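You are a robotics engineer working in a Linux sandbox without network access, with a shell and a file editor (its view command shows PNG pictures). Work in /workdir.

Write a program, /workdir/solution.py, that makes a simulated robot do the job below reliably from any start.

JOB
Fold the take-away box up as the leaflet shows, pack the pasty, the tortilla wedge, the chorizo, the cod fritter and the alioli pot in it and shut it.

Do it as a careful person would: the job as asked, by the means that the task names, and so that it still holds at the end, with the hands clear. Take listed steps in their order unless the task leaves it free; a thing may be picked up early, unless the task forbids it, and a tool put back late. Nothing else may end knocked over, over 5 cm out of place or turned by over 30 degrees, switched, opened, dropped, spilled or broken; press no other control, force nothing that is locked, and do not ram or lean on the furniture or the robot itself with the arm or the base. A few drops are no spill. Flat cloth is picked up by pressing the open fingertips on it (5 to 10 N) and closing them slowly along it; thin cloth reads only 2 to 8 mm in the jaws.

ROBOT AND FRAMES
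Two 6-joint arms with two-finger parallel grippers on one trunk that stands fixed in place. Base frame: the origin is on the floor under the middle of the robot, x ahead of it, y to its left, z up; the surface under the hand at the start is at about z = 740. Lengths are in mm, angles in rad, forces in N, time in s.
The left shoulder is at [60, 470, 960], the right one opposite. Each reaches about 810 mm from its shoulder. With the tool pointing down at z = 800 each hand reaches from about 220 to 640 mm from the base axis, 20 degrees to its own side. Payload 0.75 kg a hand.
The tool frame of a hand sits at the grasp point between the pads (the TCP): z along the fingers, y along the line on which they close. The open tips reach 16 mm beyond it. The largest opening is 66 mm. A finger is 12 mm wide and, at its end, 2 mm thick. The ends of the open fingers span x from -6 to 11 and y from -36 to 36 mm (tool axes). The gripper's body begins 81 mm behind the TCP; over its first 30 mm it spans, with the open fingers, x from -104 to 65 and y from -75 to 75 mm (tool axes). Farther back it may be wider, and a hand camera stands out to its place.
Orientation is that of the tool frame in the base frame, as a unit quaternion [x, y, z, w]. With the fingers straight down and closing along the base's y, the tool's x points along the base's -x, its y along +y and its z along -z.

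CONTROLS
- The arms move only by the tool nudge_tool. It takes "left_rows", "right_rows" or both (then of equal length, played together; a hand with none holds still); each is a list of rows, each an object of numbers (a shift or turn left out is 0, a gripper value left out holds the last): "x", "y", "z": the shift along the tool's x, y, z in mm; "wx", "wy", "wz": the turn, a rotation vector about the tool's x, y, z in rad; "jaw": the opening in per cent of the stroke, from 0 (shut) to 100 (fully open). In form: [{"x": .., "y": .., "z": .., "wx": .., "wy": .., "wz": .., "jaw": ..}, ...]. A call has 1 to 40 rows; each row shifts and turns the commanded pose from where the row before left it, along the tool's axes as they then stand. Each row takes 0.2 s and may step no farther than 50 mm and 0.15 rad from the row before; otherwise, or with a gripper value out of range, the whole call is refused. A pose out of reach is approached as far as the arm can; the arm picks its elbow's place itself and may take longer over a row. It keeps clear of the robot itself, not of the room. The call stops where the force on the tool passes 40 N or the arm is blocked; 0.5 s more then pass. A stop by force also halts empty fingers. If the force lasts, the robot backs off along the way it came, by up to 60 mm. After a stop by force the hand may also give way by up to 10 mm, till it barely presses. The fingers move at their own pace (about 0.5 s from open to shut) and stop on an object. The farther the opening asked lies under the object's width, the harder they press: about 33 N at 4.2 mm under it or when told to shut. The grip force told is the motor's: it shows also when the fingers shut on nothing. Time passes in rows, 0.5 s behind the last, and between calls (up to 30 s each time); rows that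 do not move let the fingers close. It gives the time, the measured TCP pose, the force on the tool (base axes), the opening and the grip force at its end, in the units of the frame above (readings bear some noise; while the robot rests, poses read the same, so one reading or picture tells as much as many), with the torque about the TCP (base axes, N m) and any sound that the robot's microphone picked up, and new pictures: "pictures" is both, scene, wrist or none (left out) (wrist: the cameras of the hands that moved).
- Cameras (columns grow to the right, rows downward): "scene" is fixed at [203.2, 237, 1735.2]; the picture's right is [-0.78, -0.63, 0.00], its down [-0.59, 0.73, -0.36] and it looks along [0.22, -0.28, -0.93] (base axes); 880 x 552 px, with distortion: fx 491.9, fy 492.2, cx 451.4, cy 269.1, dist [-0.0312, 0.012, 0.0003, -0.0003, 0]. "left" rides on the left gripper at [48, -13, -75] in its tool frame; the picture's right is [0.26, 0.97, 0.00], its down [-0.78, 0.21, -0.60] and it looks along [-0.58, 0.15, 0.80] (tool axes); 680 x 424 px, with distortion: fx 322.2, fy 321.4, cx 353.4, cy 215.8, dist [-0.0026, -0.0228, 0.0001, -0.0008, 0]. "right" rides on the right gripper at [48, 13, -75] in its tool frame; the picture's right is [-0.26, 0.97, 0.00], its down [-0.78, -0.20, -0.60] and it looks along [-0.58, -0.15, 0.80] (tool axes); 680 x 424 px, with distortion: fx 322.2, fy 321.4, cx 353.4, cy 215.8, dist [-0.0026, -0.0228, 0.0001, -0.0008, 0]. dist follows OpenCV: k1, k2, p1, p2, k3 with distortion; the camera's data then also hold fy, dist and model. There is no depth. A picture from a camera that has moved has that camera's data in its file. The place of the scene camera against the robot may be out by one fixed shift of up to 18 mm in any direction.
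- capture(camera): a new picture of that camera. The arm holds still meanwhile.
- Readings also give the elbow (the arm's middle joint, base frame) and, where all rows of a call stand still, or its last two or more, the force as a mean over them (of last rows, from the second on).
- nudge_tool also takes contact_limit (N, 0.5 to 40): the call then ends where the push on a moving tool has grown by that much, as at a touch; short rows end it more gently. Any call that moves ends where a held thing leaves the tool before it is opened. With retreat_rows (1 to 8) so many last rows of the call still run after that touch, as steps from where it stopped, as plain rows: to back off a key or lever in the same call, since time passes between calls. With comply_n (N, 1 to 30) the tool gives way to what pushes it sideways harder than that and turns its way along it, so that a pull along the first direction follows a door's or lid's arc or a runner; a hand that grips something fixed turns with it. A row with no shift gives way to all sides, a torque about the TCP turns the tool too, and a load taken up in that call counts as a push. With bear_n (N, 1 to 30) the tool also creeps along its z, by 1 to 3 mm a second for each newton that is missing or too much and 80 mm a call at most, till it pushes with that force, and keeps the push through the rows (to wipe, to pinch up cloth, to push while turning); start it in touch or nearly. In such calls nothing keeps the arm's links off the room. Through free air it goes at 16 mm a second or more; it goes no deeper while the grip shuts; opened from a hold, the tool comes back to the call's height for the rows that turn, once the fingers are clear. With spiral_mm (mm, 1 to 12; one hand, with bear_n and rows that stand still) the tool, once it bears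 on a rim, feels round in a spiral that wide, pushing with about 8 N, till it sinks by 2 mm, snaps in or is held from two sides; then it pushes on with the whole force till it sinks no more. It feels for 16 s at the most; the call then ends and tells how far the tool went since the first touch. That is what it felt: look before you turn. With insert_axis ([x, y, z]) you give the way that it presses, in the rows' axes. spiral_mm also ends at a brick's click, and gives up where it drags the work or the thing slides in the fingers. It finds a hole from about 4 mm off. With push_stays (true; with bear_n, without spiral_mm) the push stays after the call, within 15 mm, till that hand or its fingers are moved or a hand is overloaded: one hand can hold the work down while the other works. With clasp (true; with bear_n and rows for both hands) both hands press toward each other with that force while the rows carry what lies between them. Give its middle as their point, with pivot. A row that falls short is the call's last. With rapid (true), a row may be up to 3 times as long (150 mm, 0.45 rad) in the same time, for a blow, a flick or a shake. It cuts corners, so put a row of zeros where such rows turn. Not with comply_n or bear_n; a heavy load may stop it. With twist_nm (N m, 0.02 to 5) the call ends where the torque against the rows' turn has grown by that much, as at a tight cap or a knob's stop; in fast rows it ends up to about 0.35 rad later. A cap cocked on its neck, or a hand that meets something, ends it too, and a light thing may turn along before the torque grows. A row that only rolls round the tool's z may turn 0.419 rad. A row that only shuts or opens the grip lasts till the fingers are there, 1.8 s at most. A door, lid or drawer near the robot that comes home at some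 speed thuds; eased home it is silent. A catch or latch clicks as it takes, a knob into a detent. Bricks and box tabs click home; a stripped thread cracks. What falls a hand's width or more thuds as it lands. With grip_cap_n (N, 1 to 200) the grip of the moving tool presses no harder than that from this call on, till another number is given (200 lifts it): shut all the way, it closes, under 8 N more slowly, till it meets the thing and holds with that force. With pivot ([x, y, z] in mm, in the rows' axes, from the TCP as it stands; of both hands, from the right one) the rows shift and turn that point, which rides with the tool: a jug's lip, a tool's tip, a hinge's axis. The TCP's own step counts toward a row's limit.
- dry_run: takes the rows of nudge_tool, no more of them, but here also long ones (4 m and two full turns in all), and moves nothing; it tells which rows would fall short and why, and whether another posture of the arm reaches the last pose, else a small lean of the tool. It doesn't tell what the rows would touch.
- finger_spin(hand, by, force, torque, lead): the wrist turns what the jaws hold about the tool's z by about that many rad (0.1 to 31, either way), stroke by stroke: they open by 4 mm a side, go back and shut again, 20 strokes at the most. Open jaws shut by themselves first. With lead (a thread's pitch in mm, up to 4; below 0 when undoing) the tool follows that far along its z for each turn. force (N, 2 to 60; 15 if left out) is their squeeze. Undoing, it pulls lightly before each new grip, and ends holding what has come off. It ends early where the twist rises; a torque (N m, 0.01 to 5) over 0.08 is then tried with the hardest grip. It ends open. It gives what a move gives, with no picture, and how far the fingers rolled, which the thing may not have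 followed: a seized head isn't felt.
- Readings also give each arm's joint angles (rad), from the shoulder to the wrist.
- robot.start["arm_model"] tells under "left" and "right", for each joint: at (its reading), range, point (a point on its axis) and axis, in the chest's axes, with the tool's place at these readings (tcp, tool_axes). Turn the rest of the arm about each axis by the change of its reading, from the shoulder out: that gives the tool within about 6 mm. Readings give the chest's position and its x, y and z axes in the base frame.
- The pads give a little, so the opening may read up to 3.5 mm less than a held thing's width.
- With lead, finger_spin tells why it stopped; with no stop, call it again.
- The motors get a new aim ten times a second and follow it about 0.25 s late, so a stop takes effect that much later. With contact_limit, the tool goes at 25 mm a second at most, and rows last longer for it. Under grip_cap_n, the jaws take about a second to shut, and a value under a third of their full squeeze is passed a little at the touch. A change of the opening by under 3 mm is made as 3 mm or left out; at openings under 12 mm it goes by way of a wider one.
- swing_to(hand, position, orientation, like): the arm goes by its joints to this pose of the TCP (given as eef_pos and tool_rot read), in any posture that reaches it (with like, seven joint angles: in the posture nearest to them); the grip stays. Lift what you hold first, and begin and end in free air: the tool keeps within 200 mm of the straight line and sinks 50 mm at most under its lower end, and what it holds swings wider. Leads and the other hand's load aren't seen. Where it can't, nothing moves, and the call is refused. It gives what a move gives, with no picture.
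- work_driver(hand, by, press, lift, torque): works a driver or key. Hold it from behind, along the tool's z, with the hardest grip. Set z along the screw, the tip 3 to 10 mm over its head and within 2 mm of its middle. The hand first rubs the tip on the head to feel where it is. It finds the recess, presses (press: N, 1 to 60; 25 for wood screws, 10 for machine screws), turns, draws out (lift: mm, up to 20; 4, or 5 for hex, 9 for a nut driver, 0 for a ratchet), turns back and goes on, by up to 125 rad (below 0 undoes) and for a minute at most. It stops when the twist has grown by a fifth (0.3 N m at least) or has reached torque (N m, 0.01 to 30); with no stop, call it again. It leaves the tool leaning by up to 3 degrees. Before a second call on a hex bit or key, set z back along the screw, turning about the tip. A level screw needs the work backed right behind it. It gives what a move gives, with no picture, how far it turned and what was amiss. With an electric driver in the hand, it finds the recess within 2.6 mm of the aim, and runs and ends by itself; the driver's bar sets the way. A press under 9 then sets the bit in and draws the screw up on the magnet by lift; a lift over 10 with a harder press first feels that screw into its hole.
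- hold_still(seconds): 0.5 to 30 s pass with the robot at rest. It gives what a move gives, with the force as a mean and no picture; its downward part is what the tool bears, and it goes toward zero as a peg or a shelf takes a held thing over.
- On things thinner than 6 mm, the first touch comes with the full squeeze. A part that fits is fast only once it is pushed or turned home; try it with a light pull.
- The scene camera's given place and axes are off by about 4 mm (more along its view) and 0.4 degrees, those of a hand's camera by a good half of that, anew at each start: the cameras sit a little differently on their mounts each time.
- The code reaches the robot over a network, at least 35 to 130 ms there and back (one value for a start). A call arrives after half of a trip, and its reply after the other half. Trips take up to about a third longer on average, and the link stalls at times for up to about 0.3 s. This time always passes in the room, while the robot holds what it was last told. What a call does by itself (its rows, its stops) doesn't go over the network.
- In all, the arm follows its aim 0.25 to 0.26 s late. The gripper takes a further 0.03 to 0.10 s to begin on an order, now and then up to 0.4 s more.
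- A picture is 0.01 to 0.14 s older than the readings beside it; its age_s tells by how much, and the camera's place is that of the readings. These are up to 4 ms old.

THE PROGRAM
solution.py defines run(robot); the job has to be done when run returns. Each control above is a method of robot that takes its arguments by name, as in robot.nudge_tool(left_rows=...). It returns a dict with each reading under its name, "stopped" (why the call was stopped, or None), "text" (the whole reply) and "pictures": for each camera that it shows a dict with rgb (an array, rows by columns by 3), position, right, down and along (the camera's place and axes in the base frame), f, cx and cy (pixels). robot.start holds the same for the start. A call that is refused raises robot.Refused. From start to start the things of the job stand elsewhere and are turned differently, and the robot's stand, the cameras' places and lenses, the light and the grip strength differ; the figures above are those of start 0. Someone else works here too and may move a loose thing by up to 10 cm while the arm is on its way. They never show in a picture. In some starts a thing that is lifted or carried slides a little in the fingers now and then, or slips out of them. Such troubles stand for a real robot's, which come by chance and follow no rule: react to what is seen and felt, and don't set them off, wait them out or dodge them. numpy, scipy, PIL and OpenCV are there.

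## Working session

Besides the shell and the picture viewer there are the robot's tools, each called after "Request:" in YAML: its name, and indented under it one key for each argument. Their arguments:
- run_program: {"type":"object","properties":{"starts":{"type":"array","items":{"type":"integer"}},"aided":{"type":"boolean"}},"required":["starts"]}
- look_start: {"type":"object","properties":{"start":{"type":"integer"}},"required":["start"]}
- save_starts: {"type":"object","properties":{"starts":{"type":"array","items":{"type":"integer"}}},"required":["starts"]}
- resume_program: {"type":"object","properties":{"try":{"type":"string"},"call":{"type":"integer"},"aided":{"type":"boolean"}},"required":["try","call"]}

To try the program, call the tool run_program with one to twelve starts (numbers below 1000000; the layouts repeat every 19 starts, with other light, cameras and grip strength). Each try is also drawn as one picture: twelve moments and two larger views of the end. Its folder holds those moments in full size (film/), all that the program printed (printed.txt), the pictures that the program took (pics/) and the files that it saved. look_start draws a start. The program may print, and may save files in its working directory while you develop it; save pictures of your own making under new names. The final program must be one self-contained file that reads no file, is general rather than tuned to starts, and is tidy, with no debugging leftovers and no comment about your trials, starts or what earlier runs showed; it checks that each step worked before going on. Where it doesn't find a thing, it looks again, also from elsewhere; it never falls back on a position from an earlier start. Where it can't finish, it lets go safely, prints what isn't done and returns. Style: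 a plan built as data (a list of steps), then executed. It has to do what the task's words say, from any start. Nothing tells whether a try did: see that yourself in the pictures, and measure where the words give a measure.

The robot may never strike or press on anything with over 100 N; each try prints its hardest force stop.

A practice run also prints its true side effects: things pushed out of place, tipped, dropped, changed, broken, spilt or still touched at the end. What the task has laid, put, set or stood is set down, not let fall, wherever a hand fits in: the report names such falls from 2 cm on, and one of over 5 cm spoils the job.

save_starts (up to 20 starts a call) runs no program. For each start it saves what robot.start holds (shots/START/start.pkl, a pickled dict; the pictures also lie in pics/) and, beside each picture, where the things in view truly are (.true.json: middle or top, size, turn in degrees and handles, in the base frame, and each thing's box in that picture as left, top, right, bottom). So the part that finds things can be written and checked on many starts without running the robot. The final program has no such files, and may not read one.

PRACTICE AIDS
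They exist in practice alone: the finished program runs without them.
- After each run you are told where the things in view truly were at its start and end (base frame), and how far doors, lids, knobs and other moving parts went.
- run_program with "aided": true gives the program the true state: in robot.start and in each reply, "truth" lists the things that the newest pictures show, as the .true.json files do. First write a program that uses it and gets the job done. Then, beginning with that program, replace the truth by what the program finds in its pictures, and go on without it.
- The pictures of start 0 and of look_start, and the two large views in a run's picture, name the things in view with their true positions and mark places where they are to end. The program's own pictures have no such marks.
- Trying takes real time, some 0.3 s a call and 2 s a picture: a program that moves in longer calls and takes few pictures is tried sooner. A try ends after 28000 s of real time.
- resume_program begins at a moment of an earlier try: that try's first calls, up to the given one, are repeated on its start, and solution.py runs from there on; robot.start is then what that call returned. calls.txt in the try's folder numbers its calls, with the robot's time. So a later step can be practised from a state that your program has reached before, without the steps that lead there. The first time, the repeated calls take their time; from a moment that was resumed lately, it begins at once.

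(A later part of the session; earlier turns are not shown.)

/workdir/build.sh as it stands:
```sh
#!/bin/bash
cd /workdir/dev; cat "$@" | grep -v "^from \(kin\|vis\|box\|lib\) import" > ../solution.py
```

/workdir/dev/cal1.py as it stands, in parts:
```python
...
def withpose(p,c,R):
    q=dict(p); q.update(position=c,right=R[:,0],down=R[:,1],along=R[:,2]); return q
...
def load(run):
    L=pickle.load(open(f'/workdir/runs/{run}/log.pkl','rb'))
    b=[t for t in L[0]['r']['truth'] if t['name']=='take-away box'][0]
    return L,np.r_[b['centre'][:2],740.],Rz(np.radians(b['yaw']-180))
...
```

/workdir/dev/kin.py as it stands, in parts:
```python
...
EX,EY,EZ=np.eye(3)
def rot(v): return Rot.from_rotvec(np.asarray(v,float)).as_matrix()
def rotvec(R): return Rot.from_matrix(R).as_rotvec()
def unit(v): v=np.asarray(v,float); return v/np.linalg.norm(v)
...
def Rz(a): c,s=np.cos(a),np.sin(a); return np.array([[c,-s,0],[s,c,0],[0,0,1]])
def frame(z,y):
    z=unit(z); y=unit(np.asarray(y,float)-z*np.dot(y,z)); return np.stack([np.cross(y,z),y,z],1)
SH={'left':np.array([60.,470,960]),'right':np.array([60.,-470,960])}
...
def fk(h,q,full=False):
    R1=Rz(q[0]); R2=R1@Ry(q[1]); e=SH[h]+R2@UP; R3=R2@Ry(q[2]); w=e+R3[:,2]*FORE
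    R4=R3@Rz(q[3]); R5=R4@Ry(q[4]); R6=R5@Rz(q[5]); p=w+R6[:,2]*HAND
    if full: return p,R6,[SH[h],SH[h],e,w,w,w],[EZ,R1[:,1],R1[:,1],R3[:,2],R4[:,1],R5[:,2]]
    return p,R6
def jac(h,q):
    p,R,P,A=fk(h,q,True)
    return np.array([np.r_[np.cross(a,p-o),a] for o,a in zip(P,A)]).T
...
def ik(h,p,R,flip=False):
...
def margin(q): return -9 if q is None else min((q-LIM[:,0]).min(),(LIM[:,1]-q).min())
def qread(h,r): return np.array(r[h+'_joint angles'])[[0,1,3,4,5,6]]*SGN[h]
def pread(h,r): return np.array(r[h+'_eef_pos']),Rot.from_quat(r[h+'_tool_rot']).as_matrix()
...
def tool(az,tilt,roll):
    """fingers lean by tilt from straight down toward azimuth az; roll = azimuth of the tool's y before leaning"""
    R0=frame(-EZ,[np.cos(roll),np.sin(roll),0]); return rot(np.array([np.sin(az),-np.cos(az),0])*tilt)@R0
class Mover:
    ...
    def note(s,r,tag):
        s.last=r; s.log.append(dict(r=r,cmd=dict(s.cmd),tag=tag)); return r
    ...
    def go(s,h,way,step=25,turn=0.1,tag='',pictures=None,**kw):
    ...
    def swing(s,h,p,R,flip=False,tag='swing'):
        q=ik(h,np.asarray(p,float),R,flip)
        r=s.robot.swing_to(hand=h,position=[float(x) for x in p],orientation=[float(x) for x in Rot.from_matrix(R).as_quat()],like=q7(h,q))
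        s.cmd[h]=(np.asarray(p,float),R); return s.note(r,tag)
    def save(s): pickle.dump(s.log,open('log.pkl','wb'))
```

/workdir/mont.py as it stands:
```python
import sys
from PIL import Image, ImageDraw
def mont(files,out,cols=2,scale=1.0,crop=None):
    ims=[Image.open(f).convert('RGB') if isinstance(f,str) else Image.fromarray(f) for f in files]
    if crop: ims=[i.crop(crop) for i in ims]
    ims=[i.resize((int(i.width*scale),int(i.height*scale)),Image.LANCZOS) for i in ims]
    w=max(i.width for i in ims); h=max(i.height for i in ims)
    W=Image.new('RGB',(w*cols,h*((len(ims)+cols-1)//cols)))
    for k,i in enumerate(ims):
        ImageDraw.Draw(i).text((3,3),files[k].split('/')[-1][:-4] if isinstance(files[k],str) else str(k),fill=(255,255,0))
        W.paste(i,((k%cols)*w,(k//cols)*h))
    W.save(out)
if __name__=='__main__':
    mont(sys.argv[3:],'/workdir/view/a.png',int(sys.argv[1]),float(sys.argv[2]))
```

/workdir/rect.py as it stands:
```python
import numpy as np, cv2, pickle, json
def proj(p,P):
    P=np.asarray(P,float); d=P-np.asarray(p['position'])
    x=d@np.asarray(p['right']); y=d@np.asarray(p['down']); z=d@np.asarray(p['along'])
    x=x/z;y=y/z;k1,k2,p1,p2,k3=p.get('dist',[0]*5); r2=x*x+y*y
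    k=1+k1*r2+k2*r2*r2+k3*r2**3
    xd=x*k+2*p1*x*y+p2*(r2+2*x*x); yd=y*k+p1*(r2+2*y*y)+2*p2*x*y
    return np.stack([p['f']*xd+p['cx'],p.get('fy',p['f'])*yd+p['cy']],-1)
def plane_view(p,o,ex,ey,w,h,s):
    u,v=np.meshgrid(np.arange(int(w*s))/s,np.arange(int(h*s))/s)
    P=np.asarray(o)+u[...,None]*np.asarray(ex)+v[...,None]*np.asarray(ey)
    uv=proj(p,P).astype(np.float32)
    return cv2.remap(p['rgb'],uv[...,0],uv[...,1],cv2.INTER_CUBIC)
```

View /workdir/view/a.png

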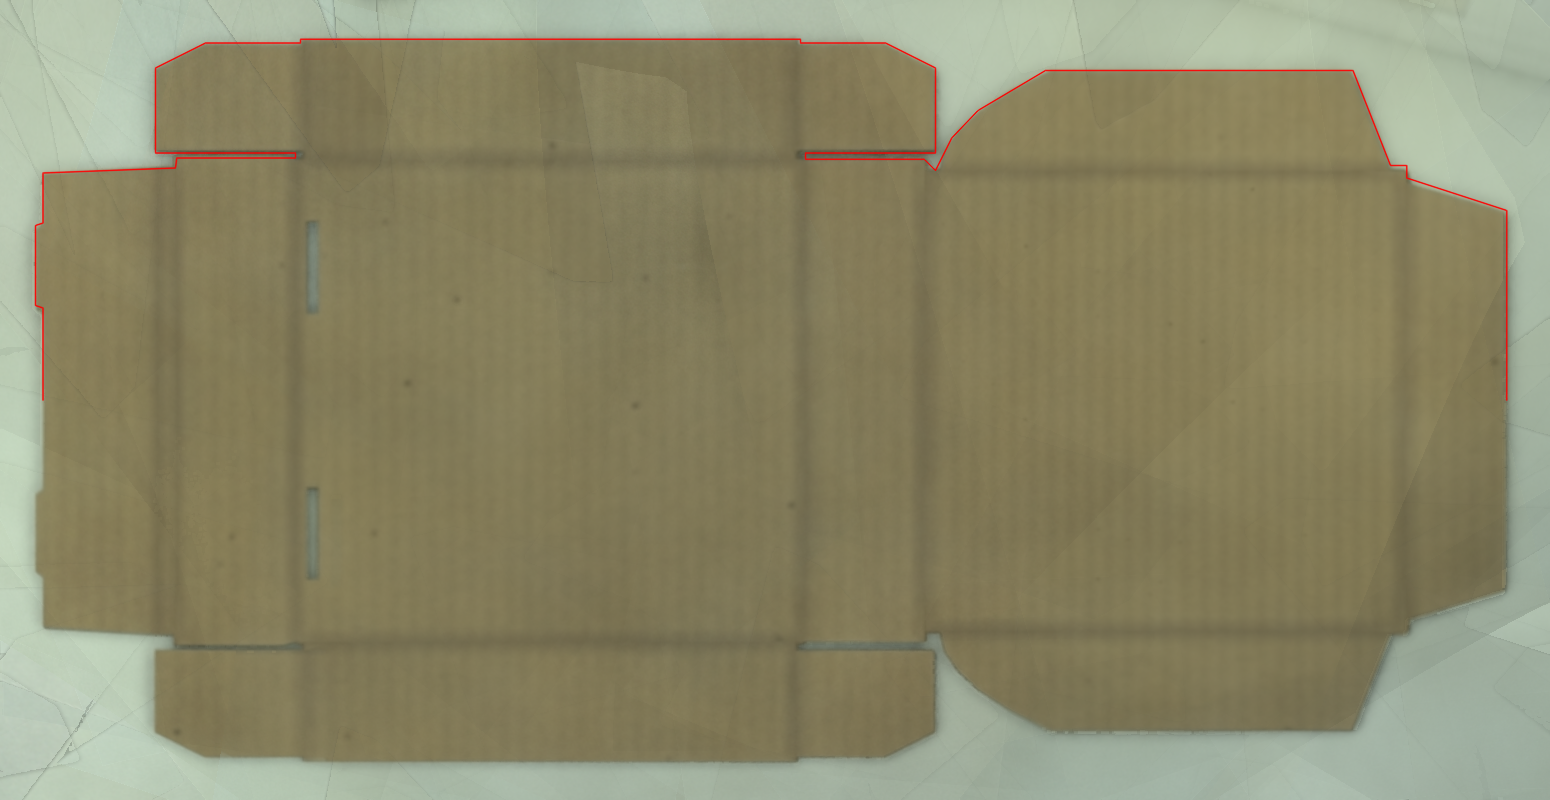

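```bash
cd /workdir/dev; cat > cal2.py <<'E'
from cal1 import *
out=pickle.load(open('cal1.pkl','rb'))
np.set_printoptions(precision=2,suppress=True,linewidth=170)
def gtau(h,q):
    p,R,P,A=fk(h,q,True); e,w=P[2],P[3]
    ms=[(0.79,(SH[h]*0.3+e*0.7),1),(0.32,e+(w-e)*0.35,2),(0.41,e+(w-e)*0.85,3),(0.12,w+R[:,2]*45,4),(0.6,w+R[:,2]*100-R[:,0]*15,5)]
    return np.array([sum(m*9.81e-3*np.cross(c-P[j],-EZ)@A[j] for m,c,k in ms if k>=j) for j in range(6)])
for run in out:
  L,Bc,BR=load(run)
  for h in SH:
    Fs=[F for F in out[run] if F['h']==h and np.median(abs(F['res']))<0.6]
    p=dict(L[1]['r']['pictures']['left'])
    for e in L:
        if e['tag']=='cal '+h: p=e['r']['pictures'][h]
    for F in Fs:
        P,R=pread(h,F['e']); F['mc']=R.T@(F['c0']-P); F['mR']=R.T@F['R0']
    mc=np.mean([F['mc'] for F in Fs],0); mR=Rot.from_matrix([F['mR'] for F in Fs]).mean().as_matrix()
    for F in Fs:
        R=F['R0']@mR.T; F['qq']=ik(h,F['c0']-R@mc,R,F['q'][4]<0); F['g']=gtau(h,F['qq']); F['dq']=ik(h,*F['cmd'],F['q'][4]<0)-F['qq']
        Fo=np.r_[np.array(F['e'][h+'_wrist_force'])/1000,F['e'][h+'_moment']]; F['tau']=jac(h,F['qq']).T@Fo
    def model(x,F):
        q=F['qq']+x[:6]/100+x[17:23]*F['g']/100+x[23:29]*np.tanh(F['g']/0.03)/100+x[29:35]*np.sign(F['dq'])/100
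        P,R=fk(h,q); B=rot([x[9]/100,x[10]/100,0]); P=B@(P-SH[h])+SH[h]+x[6:9]; R=B@R
        return P+R@(mc+x[11:14]),R@rot(x[14:17]/100)@mR
    def res(x):
        r=[]
        for F in Fs:
            c,R=model(x,F); r.append(((proj(withpose(p,c,R),F['Q'][::2])-F['tgt'][::2])*F['nn'][::2]).sum(1))
        return np.concatenate(r)
    print(run,h,len(Fs),mc,rotvec(mR))
    for name,idx in (('off+base+cam',list(range(9))+list(range(11,17))),('+tilt',range(17)),('+grav',list(range(17))+[18,19,20,21]),('+lash',list(range(17))+[18,19,20,21,25,26,27,28,29,30,31,32,33,34])):
        idx=list(idx)
        def full(y): x=np.zeros(35); x[idx]=y; return x
        o=least_squares(lambda y:np.r_[res(full(y)),y*0.1],np.zeros(len(idx)),loss='soft_l1'); x=full(o.x)
        print('  ',name,'rms px',np.sqrt(np.mean(res(x)**2)).round(2),'dq',x[:6],'base',x[6:11],'cam',x[11:17],x[17:23] if len(idx)>17 else '',x[23:] if len(idx)>22 else '')
    if h=='left' and run=='004_start0':
        T=np.array([F['tau'] for F in Fs]); Dq=np.array([F['dq'] for F in Fs]); G=np.array([F['g'] for F in Fs])
        for j in range(6):
            A=np.c_[T[:,j],G[:,j],np.ones(len(T))]; k=np.linalg.lstsq(A,Dq[:,j]*1000,rcond=None)[0]; print(j,'dq mrad per Nm',k,'std dq',Dq[:,j].std()*1000,'res',(A@k-Dq[:,j]*1000).std(),'tau',T[:,j].std())
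        print(np.array([pread(h,F['e'])[0]-F['cmd'][0] for F in Fs]).T)
E
python3 cal2.py
```

```text
004_start0 left 26 [ 47.71 -12.62 -74.22] [-0.54 -0.42  1.26]
   off+base+cam rms px 0.78 dq [ 0.56 -0.61 -0.1  -1.47  0.56 -1.61] base [-1.66 -0.23 -1.53  0.    0.  ] cam [-0.78  0.16 -2.04  0.21 -0.37 -1.58]  
   +tilt rms px 0.57 dq [ 0.54 -0.57 -0.22 -1.38  0.55 -1.63] base [ 0.16  0.7   0.9  -0.27  0.86] cam [-0.14 -0.24 -2.09  0.04 -0.51 -1.5 ]  
   +grav rms px 0.53 dq [ 0.57 -1.25 -0.19 -1.41  0.6  -1.65] base [ 0.72  0.2  -0.92 -0.15  0.95] cam [ 0.   -0.4  -2.92 -0.02 -0.53 -1.45] [ 0.    0.02  0.09 -0.16 -0.8   0.  ] 
   +lash rms px 0.49 dq [ 0.55 -1.12 -0.09 -1.43  0.58 -1.63] base [ 0.62  0.32 -0.64 -0.16  0.89] cam [ 0.01 -0.29 -2.73  0.01 -0.52 -1.5 ] [ 0.    0.02  0.08  0.07 -0.56  0.  ] [ 0.    0.   -0.11 -0.06 -0.01 -0.12  0.01  0.01  0.01 -0.04 -0.02 -0.05]
0 dq mrad per Nm [-0.04  0.   -0.19] std dq 3.4029193854372295 res 3.402836959292247 tau 0.5879009004876976
1 dq mrad per Nm [  2.96   1.95 -26.92] std dq 11.852410649187 res 10.906314247662621 tau 0.9101433374476818
2 dq mrad per Nm [-3.76 -4.44  5.7 ] std dq 12.396475763610203 res 5.77841360578049 tau 2.812786665159451
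3 dq mrad per Nm [  5.1  -25.34   1.34] std dq 6.153344991791404 res 4.724400884053193 tau 0.22833443692602837
4 dq mrad per Nm [ 2.39 -1.58 -0.2 ] std dq 6.472749923079194 res 4.737725339150796 tau 1.8252297213991349
5 dq mrad per Nm [ -47.21 -105.14   -0.91] std dq 5.765570984831927 res 5.270900752140988 tau 0.04155205091745099
[[ -1.32  -5.17  -4.23  -5.74  -1.01  -5.47  -3.18  -0.79  -0.23  -6.02  -1.95  -4.07  -4.98  -3.06  -1.89  -4.84  -1.22  -2.08  -3.73  -3.46  -5.58  -3.86  -1.79
   -1.59  -2.95  -2.65]
 [  1.35   6.04   2.75   4.02   0.38   0.71   2.64   2.32   0.67   1.14   4.9    2.14  -2.3    1.22  -0.99   3.17   1.41   1.48   3.33   1.14  -0.79   5.42   1.55
    0.33   6.44  -1.52]
 [ -4.2   -7.57  -6.68 -14.79  -6.73  -6.3   -8.68  -9.87  -0.83  -6.28  -6.63  -6.72  -7.28 -19.64  -6.48  -7.24 -10.9   -9.17  -7.62  -7.9   -6.74  -8.55  -6.49
   -7.88  -9.26 -11.35]]
004_start0 right 12 [ 47.23  12.73 -74.93] [-0.45 -0.58  1.76]
   off+base+cam rms px 1.08 dq [-0.72  0.33  0.08  2.38  0.34  3.34] base [ 2.07 -1.65  2.06  0.    0.  ] cam [ 0.52  4.87  1.96  0.43 -0.23  1.18]  
   +tilt rms px 0.84 dq [-0.56 -0.42  0.49  2.49  0.35  3.04] base [ 0.97 -0.35  0.6  -0.94 -0.71] cam [ 0.98  3.49  3.18 -0.07 -0.56  1.5 ]  
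   +grav rms px 0.8 dq [-0.83  1.39  0.82  2.57  0.42  2.94] base [-0.45 -0.63  2.48 -0.18 -1.29] cam [ 0.97  3.58  4.19  0.   -0.62  1.37] [ 0.   -0.05 -0.29  1.14  0.58  0.  ] 
   +lash rms px 0.74 dq [-0.69  0.98  0.1   2.54  0.32  2.98] base [-0.28 -1.29  2.6   0.14 -1.59] cam [ 0.79  3.58  4.76  0.01 -0.59  1.37] [ 0.   -0.09 -0.06  1.35 -0.39  0.  ] [ 0.    0.    0.1   0.06  0.14  0.02  0.02 -0.97  0.   -0.09 -0.05 -0.17]
004_start13 left 26 [ 47.65 -12.57 -74.35] [-0.54 -0.42  1.26]
   off+base+cam rms px 1.34 dq [-1.11  0.68  0.91  3.98 -2.03 -2.95] base [ 2.19 -1.2   5.28  0.    0.  ] cam [-0.5  -0.36  0.7  -0.4  -0.42 -2.67]  
   +tilt rms px 1.1 dq [-1.01  1.25  0.68  3.92 -2.   -2.85] base [-0.86 -3.23  2.07  0.4  -1.21] cam [-1.32  0.15  0.17 -0.26 -0.2  -2.76]  
   +grav rms px 1.07 dq [-0.99  0.41  0.94  3.91 -2.17 -2.77] base [ 0.19 -3.32  1.54  0.37 -1.2 ] cam [-1.35  0.32  0.29 -0.21 -0.23 -2.74] [ 0.    0.05  0.12  0.31 -0.03  0.  ] 
   +lash rms px 0.86 dq [-0.91  0.29  0.61  3.85 -1.98 -2.78] base [ 0.2  -3.17  2.01  0.36 -1.15] cam [-1.37  0.18  0.6  -0.27 -0.14 -2.69] [ 0.    0.08 -0.03 -0.92 -0.68  0.  ] [ 0.    0.    0.62  0.15  0.19  0.01 -0.09  0.05 -0.02 -0.22 -0.07 -0.31]
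004_start13 right 12 [ 48.04  12.45 -75.09] [-0.45 -0.58  1.76]
   off+base+cam rms px 1.21 dq [-0.79 -0.04 -0.63  3.41  4.12 -1.76] base [ 9.14 -1.22 -1.56  0.    0.  ] cam [ 0.19 -0.55 -1.32  0.35 -0.53 -1.47]  
   +tilt rms px 1.17 dq [-0.93  0.38 -0.57  3.19  3.85 -1.91] base [ 9.1  -1.16  1.41  0.46  0.45] cam [ 0.62 -0.56 -0.62  0.46 -0.6  -1.57]  
   +grav rms px 1.16 dq [-0.88 -0.13 -1.71  3.17  3.87 -1.9 ] base [ 9.68 -0.98  0.69  0.27  0.64] cam [ 0.61 -0.53 -0.71  0.43 -0.61 -1.56] [ 0.   -0.01  0.43 -0.11 -0.5   0.  ] 
   +lash rms px 0.65 dq [-0.7   2.36 -2.53  3.26  4.31 -1.67] base [ 9.7  -1.21 -0.36  1.7  -0.78] cam [-0.96 -0.75 -0.48  0.28 -0.39 -1.43] [ 0.   -0.12  1.48  1.21 -2.68  0.  ] [ 0.    0.   -2.54  0.16 -0.34  0.05  0.11  0.1  -0.13  0.09 -0.33 -0.28]
004_start16 left 26 [ 47.64 -12.47 -74.08] [-0.54 -0.42  1.26]
   off+base+cam rms px 0.55 dq [-1.83  0.53 -0.82  3.21  3.9   0.44] base [7.07 2.62 0.34 0.   0.  ] cam [ 0.35  1.01  0.28  0.15  0.29 -0.07]  
   +tilt rms px 0.53 dq [-1.79  0.16 -0.73  3.18  3.93  0.52] base [7.12 1.99 0.38 0.27 0.17] cam [ 0.6   1.13  0.57  0.19  0.18 -0.09]  
   +grav rms px 0.49 dq [-1.76  0.06 -1.02  3.2   3.81  0.54] base [7.36 1.72 0.37 0.23 0.17] cam [ 0.53  1.18  0.49  0.21  0.22 -0.09] [ 0.   -0.    0.17  0.09 -0.16  0.  ] 
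   +lash rms px 0.45 dq [-1.76  0.1  -0.48  3.26  3.78  0.51] base [7.29 1.74 0.86 0.24 0.32] cam [ 0.63  1.14  0.73  0.16  0.19 -0.11] [ 0.   -0.01  0.13 -0.05  0.35  0.  ] [ 0.    0.   -0.48 -0.04 -0.03 -0.12  0.02  0.02  0.02 -0.04  0.06 -0.02]
004_start16 right 12 [ 48.    12.72 -74.74] [-0.45 -0.58  1.76]
   off+base+cam rms px 0.65 dq [-0.03  0.49 -0.3  -1.78  1.21 -0.98] base [-1.25  2.75  0.18  0.    0.  ] cam [ 4.2   1.27 -3.69  0.13 -0.15 -1.1 ]  
   +tilt rms px 0.63 dq [-0.01  0.11 -0.13 -1.71  1.28 -1.03] base [-1.69  3.49 -0.79 -0.32 -0.25] cam [ 4.37  1.11 -3.79  0.05 -0.23 -1.05]  
   +grav rms px 0.6 dq [-0.01  1.39 -0.95 -1.69  1.15 -1.06] base [-2.35  2.83  1.27 -0.05 -0.52] cam [ 4.23  0.95 -2.55 -0.01 -0.24 -1.02] [ 0.   -0.08  0.17  0.6   0.04  0.  ] 
   +lash rms px 0.54 dq [ 0.04  0.99 -0.45 -1.71  1.39 -1.12] base [-2.32  2.63 -0.8  -0.29 -0.5 ] cam [ 4.14  0.89 -3.21 -0.05 -0.17 -1.06] [ 0.   -0.09  0.13  0.53 -0.49  0.  ] [ 0.    0.   -0.45 -0.07  0.03  0.81 -0.04 -0.06 -0.01 -0.04  0.01 -0.03]
```

```bash
cd /workdir/dev; cat > e_shape.py <<'E'
def run(robot):
    m=Mover(robot); D=np.radians
    try:
        import os
        print('cwd',os.getcwd(), os.path.exists('/workdir/dev/kin.py'))
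        m.swing('left',*m.cmd['left']); m.swing('right',*m.cmd['right'])
        p=np.array([470,-60,800.]); z=unit([0.55,-0.8,-0.0])
        m.go('left',[([400,60,1000],tool(0,0,D(90)))])
        m.go('left',[([470,-60,930],tool(-0.97,D(40),D(35)))])
        R0=frame(z,np.cross(EZ,z))
        m.go('left',[(p+[0,0,75],R0)])
        Rr=tool(D(60),D(10),D(150))
        look=Rr@unit([-0.58,-0.15,0.8]); c=p+[0,0,75]-z*40-look*230
        m.go('right',[(c-Rr@np.array([48,13,-75]),Rr,66)],pictures='both')
        for jaw in (66,0):
            for k in (0,1,2,3,-1,-2):
                m.go('left',[(p+[0,0,75],R0@Rz(k*np.pi/4*(1 if abs(k)<3 else 0.9)),jaw)],turn=0.14)
                m.note(robot.nudge_tool(right_rows=[{'z':0}],left_rows=[{'z':0}],pictures='wrist'),'shape')
        m.go('left',[(p+[0,0,75],R0),([400,200,950],tool(0,0,D(90)))])
        m.go('right',[([420,-350,1000],tool(0,0,D(90)))])
        rng=np.random.default_rng(1)
        for k in range(14):
            while True:
                P=np.array([rng.uniform(300,560),rng.uniform(-50,500),rng.uniform(850,900)]); R=tool(rng.uniform(-1.5,1.),D(rng.uniform(0,45)),D(90)+rng.uniform(-1,1))
                q=ik('left',P,R)
                if margin(q)>0.15 and q[2]>0.6 and q[4]>0.35 and abs(q[3])<1.5: break
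            m.go('left',[(P,R)],tag='far')
            for j in range(7):
                d=unit(rng.normal(size=3))*rng.choice([2,6,15]); P=P+d; R=R@rot(rng.normal(size=3)*np.linalg.norm(d)/400)
                m.go('left',[(P,R)],step=5,tag='near')
    finally: m.save()
E
../build.sh kin.py e_shape.py
```

```text
(no output)
```

Request:
run_program:
  starts: [0]

```text
start 0: the program ran to its end; ended at 193 s after 144 calls; force stops 0; side effects: none; picture: runs/005_start0/film.png
truly, at the start (base frame, mm): take-away box middle [458.0, 229.0, 741.0], turned 180.0 degrees; pasty middle [328.0, -305.0, 754.0], turned -86.0 degrees; take-away box inside top [458.0, 227.0, 743.0], turned 180.0 degrees; tortilla wedge middle [390.0, -305.0, 757.0], turned -90.0 degrees; chorizo middle [452.0, -305.0, 756.0], turned -96.0 degrees; cod fritter middle [510.0, -305.0, 758.0], turned -82.0 degrees; alioli pot middle [572.0, -305.0, 759.0], turned -90.0 degrees; black order tray middle [450.0, -305.0, 746.0], turned -90.0 degrees; take-away box right back ear middle [338.0, 104.0, 741.0], turned to 0.0 degrees (shut 90.0, open 0.0); take-away box right lid wing middle [347.0, -20.0, 741.0], turned to 0.0 degrees (shut 90.0, open 0.0); take-away box lid flap middle [458.0, -133.0, 741.0], turned to 0.0 degrees (shut 90.0, open 0.0); take-away box back wall middle [458.0, 103.0, 741.0], turned to -0.0 degrees (shut 90.0, open 0.0); take-away box lid middle [458.0, -17.0, 741.0], turned to 0.0 degrees (shut 90.0, open 0.0); take-away box right side middle [338.0, 229.0, 741.0], turned to 0.0 degrees (shut 90.0, open 0.0); take-away box left lid wing middle [569.0, -21.0, 741.0], turned to 0.0 degrees (shut 90.0, open 0.0); take-away box left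 back ear middle [578.0, 104.0, 741.0], turned to 0.0 degrees (shut 90.0, open 0.0)
truly, at the end (base frame, mm): take-away box middle [458.0, 229.0, 741.0], turned 180.0 degrees; pasty middle [328.0, -305.0, 754.0], turned -86.0 degrees; take-away box inside top [458.0, 227.0, 743.0], turned 180.0 degrees; tortilla wedge middle [390.0, -305.0, 757.0], turned -90.0 degrees; chorizo middle [452.0, -305.0, 756.0], turned -96.0 degrees; cod fritter middle [510.0, -305.0, 758.0], turned -82.0 degrees; alioli pot middle [572.0, -305.0, 759.0], turned -90.0 degrees; take-away box right side middle [338.0, 229.0, 741.0], turned to 0.0 degrees (shut 90.0, open 0.0); take-away box back wall middle [458.0, 103.0, 741.0], turned to -0.0 degrees (shut 90.0, open 0.0); take-away box right back ear middle [338.0, 104.0, 741.0], turned to 0.0 degrees (shut 90.0, open 0.0); take-away box front wall middle [459.0, 355.0, 741.0], turned to -0.0 degrees (shut 90.0, open 0.0); take-away box right front ear middle [338.0, 357.0, 741.0], turned to -0.0 degrees (shut 90.0, open 0.0); take-away box left side middle [579.0, 229.0, 741.0], turned to 0.0 degrees (shut 90.0, open 0.0); take-away box wall top middle [459.0, 382.0, 741.0], turned to -0.0 degrees (shut 90.0, open 0.0); take-away box left back ear middle [578.0, 104.0, 741.0], turned to 0.0 degrees (shut 90.0, open 0.0); take-away box inner wall middle [459.0, 409.0, 741.0], turned to 0.0 degrees (shut 90.0, open 0.0)
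truly, parts that move: take-away box right back ear turns from 90 (shut) to 0 (open) degrees: 0 at the start, 0 to 0 on the way, 0 at the end; take-away box right lid wing turns from 90 (shut) to 0 (open) degrees: 0 at the start, 0 to 0 on the way, 0 at the end; take-away box lid flap turns from 90 (shut) to 0 (open) degrees: 0 at the start, 0 to 0 on the way, 0 at the end; take-away box back wall turns from 90 (shut) to 0 (open) degrees: -0 at the start, -0 to -0 on the way, -0 at the end; take-away box lid turns from 90 (shut) to 0 (open) degrees: 0 at the start, 0 to 0 on the way, 0 at the end; take-away box right side turns from 90 (shut) to 0 (open) degrees: 0 at the start, 0 to 0 on the way, 0 at the end; take-away box left lid wing turns from 90 (shut) to 0 (open) degrees: 0 at the start, 0 to 0 on the way, 0 at the end; take-away box left back ear turns from 90 (shut) to 0 (open) degrees: 0 at the start, 0 to 0 on the way, 0 at the end
cwd /workdir/runs/005_start0 True
```

```bash
cd /workdir/dev; cat > shp.py <<'E'
from cal1 import *
from mont import mont
L=pickle.load(open('../runs/005_start0/log.pkl','rb'))
S=[e for e in L if e['tag']=='shape']
ims=[(255*(e['r']['pictures']['right']['rgb']/255.)**0.6).astype(np.uint8) for e in S]
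mont([ims[i] for i in (0,2,5,6,8,11)],'../view/a.png',2,1.0)
E
python3 shp.py
cat > servo.py <<'E'
from cal1 import *
np.set_printoptions(precision=2,suppress=True,linewidth=170)
L=pickle.load(open('../runs/005_start0/log.pkl','rb'))
S=[e for e in L if e['tag'] in('near','far')]
h='left'
Q=np.array([ik(h,*pread(h,e['r'])) for e in S]); C=np.array([ik(h,*e['cmd'][h]) for e in S]); Qr=np.array([qread(h,e['r']) for e in S])
for i in range(8,34):
    e=S[i]; J=jac(h,Q[i]); F=np.array(e['r']['left_wrist_force']); M=np.array(e['r']['left_moment'])
    print(e['tag'][0],'dcmd',((C[i]-C[i-1])*1e3).round(0),'err',((Qr[i]-C[i])*1e3).round(0),'tau',J.T@np.r_[F/1000,0,0,0]+J[3:].T@M, 'dp',(pread(h,e['r'])[0]-e['cmd'][h][0]).round(1))
E
python3 servo.py
```

```text
f dcmd [ -890.   396.  -546.   417.   153. -1892.] err [-100.  272. -633.   15.  134.  454.] tau [ 1.45  1.    3.2  -0.53  2.49 -0.08] dp [  33.3 -140.7   57.2]
n dcmd [-28.  30. -50.  78.  38. -54.] err [ -93.  275. -635.   12.  108.  471.] tau [ 2.13  0.02  2.39 -0.23  2.57 -0.08] dp [  29.7 -139.4   57.3]
n dcmd [ 12.  11. -12. -13. -17.  13.] err [-103.  289. -661.   11.  125.  475.] tau [ 1.88  0.95  3.23 -0.32  2.92  0.05] dp [  27.1 -144.    57.8]
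n dcmd [-10. -10.  28.  16. -18. -52.] err [ -93.  299. -661.   -3.  122.  485.] tau [-1.6  -0.48 -2.25  0.13 -2.01 -0.01] dp [  30.8 -142.5   49.5]
n dcmd [ -2. -21.  26.  -4.  -6.   6.] err [ -92.  302. -638.    5.  113.  469.] tau [-2.33  1.03 -2.89  0.18 -3.27  0.03] dp [  31.6 -140.5   41.1]
n dcmd [ 6.  1. -3. -8. -4.  1.] err [ -98.  300. -633.    3.  115.  473.] tau [-0.25  2.49  1.48 -0.37  0.14  0.05] dp [  28.4 -141.3   40.2]
n dcmd [  4.  10.  -2. -17.  -7.   9.] err [ -97.  290. -633.    8.  120.  475.] tau [-0.08  2.4   2.73 -0.61  1.26  0.05] dp [  30.2 -140.7   45.6]
n dcmd [ 3.  1. -3. 15. 23. 20.] err [ -97.  288. -631.    9.  106.  464.] tau [-0.35  1.38  0.53 -0.38 -0.31 -0.08] dp [  30.3 -142.6   45.8]
f dcmd [-192.  311. -663. -202.  536. 1582.] err [ -37.  298. -642.  129.   29.   -1.] tau [ 0.56 -0.05  0.77  0.06  1.71  0.  ] dp [ 30.9 -85.8  39.1]
n dcmd [  3.  35. -85. -25.  55.   9.] err [ -40.  276. -591.  141.   -8.    1.] tau [ 0.43 -1.13 -0.25  0.37  0.75  0.  ] dp [ 29.2 -81.   37. ]
n dcmd [-13. -26.  43.  23. -16. -14.] err [ -41.  221. -417.  155.  -77.  -66.] tau [-2.57  0.16 -2.38 -0.37 -4.18 -0.02] dp [ 27.1 -78.9  18.2]
n dcmd [-4.  5. -6.  1.  5. -3.] err [ -40.  217. -412.  154.  -79.  -63.] tau [ 0.71  2.18  1.82 -0.45  1.18 -0.02] dp [ 27.1 -78.6  19.6]
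n dcmd [ -24.  -21.   85.   29.  -75. -101.] err [ -36.  220. -408.  169.  -74.  -78.] tau [-2.66 -0.72 -3.15 -0.01 -4.29 -0.03] dp [ 29.7 -81.1  18.1]
n dcmd [ 3.  4. -6.  2.  1.  5.] err [ -39.  216. -402.  168.  -75.  -83.] tau [-0.86  1.62 -0.09 -0.4  -1.4  -0.03] dp [ 27.4 -81.4  18.6]
n dcmd [-14.  33. -78.  37.  28. -27.] err [ -36.  292. -604.  152.    0.   10.] tau [ 0.99 -0.26  0.24  0.18  0.99 -0.  ] dp [ 27.4 -81.4  36.6]
n dcmd [ -7.   0.  22.  27.   7. -10.] err [ -34.  288. -552.  155.  -21.  -16.] tau [-1.99  0.53 -1.03 -0.53 -2.8  -0.04] dp [ 27.8 -80.5  20.7]
f dcmd [  431.  -261.   341.  -488.  -118. -1133.] err [ -62.   87. -152.   43. -257.  -66.] tau [-0.22 -0.24 -4.    0.27 -3.18  0.01] dp [ 35.5 -85.8   8.1]
n dcmd [ -4.  21. -35.  -3.  15.  -1.] err [ -59.   66. -136.   44. -260.  -67.] tau [ 0.26  1.91  2.79 -0.07  1.5   0.03] dp [ 34.5 -83.1  15.1]
n dcmd [  -3.   65. -143.  -37.  116.   65.] err [ -60.   48. -145.   30. -249.  -55.] tau [ 0.25  1.37  3.92 -0.09  3.03 -0.  ] dp [ 32.2 -82.5  24.8]
n dcmd [  2.  -9.  22.  -1. -28.  -5.] err [ -62.   57. -165.   31. -240.  -52.] tau [-0.21 -1.64 -2.42  0.1  -1.46  0.  ] dp [ 32.9 -85.3  26. ]
n dcmd [ 10.   1.  42. -48. -35.  52.] err [ -68.   61. -189.   23. -235.  -43.] tau [-0.56 -1.94 -1.45 -0.03 -0.42  0.02] dp [ 34.4 -91.7  31.8]
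n dcmd [ -17.  -56.  129.    1. -114.   -2.] err [ -61.  105. -187.   31. -241.  -46.] tau [-0.19 -0.39 -4.21  0.   -3.35 -0.04] dp [ 36.7 -89.1   7.7]
n dcmd [-1. -8.  9.  4. -3. -2.] err [ -60.  105. -188.   29. -240.  -43.] tau [-0.47  0.28 -3.71 -0.1  -3.15 -0.05] dp [ 36.9 -89.3   7.9]
n dcmd [  5. -14.  33.  -8. -16.  -4.] err [ -65.  108. -184.   37. -249.  -42.] tau [-0.21 -0.27 -3.95  0.07 -3.04 -0.04] dp [ 37.2 -90.8   6.1]
f dcmd [-256. -165.  179.   44.  -89. -293.] err [ -55.   98.  -83.  171. -315. -136.] tau [ 0.08  0.29 -2.98  0.16 -2.03 -0.06] dp [ 29.1 -77.7  -7.3]
n dcmd [-19.  -0.  36.   2. -20. -48.] err [ -48.   99.  -98.  186. -312. -136.] tau [ 0.07 -0.28 -1.99  0.22 -1.33  0.01] dp [ 34.5 -79.8  -2.8]
```

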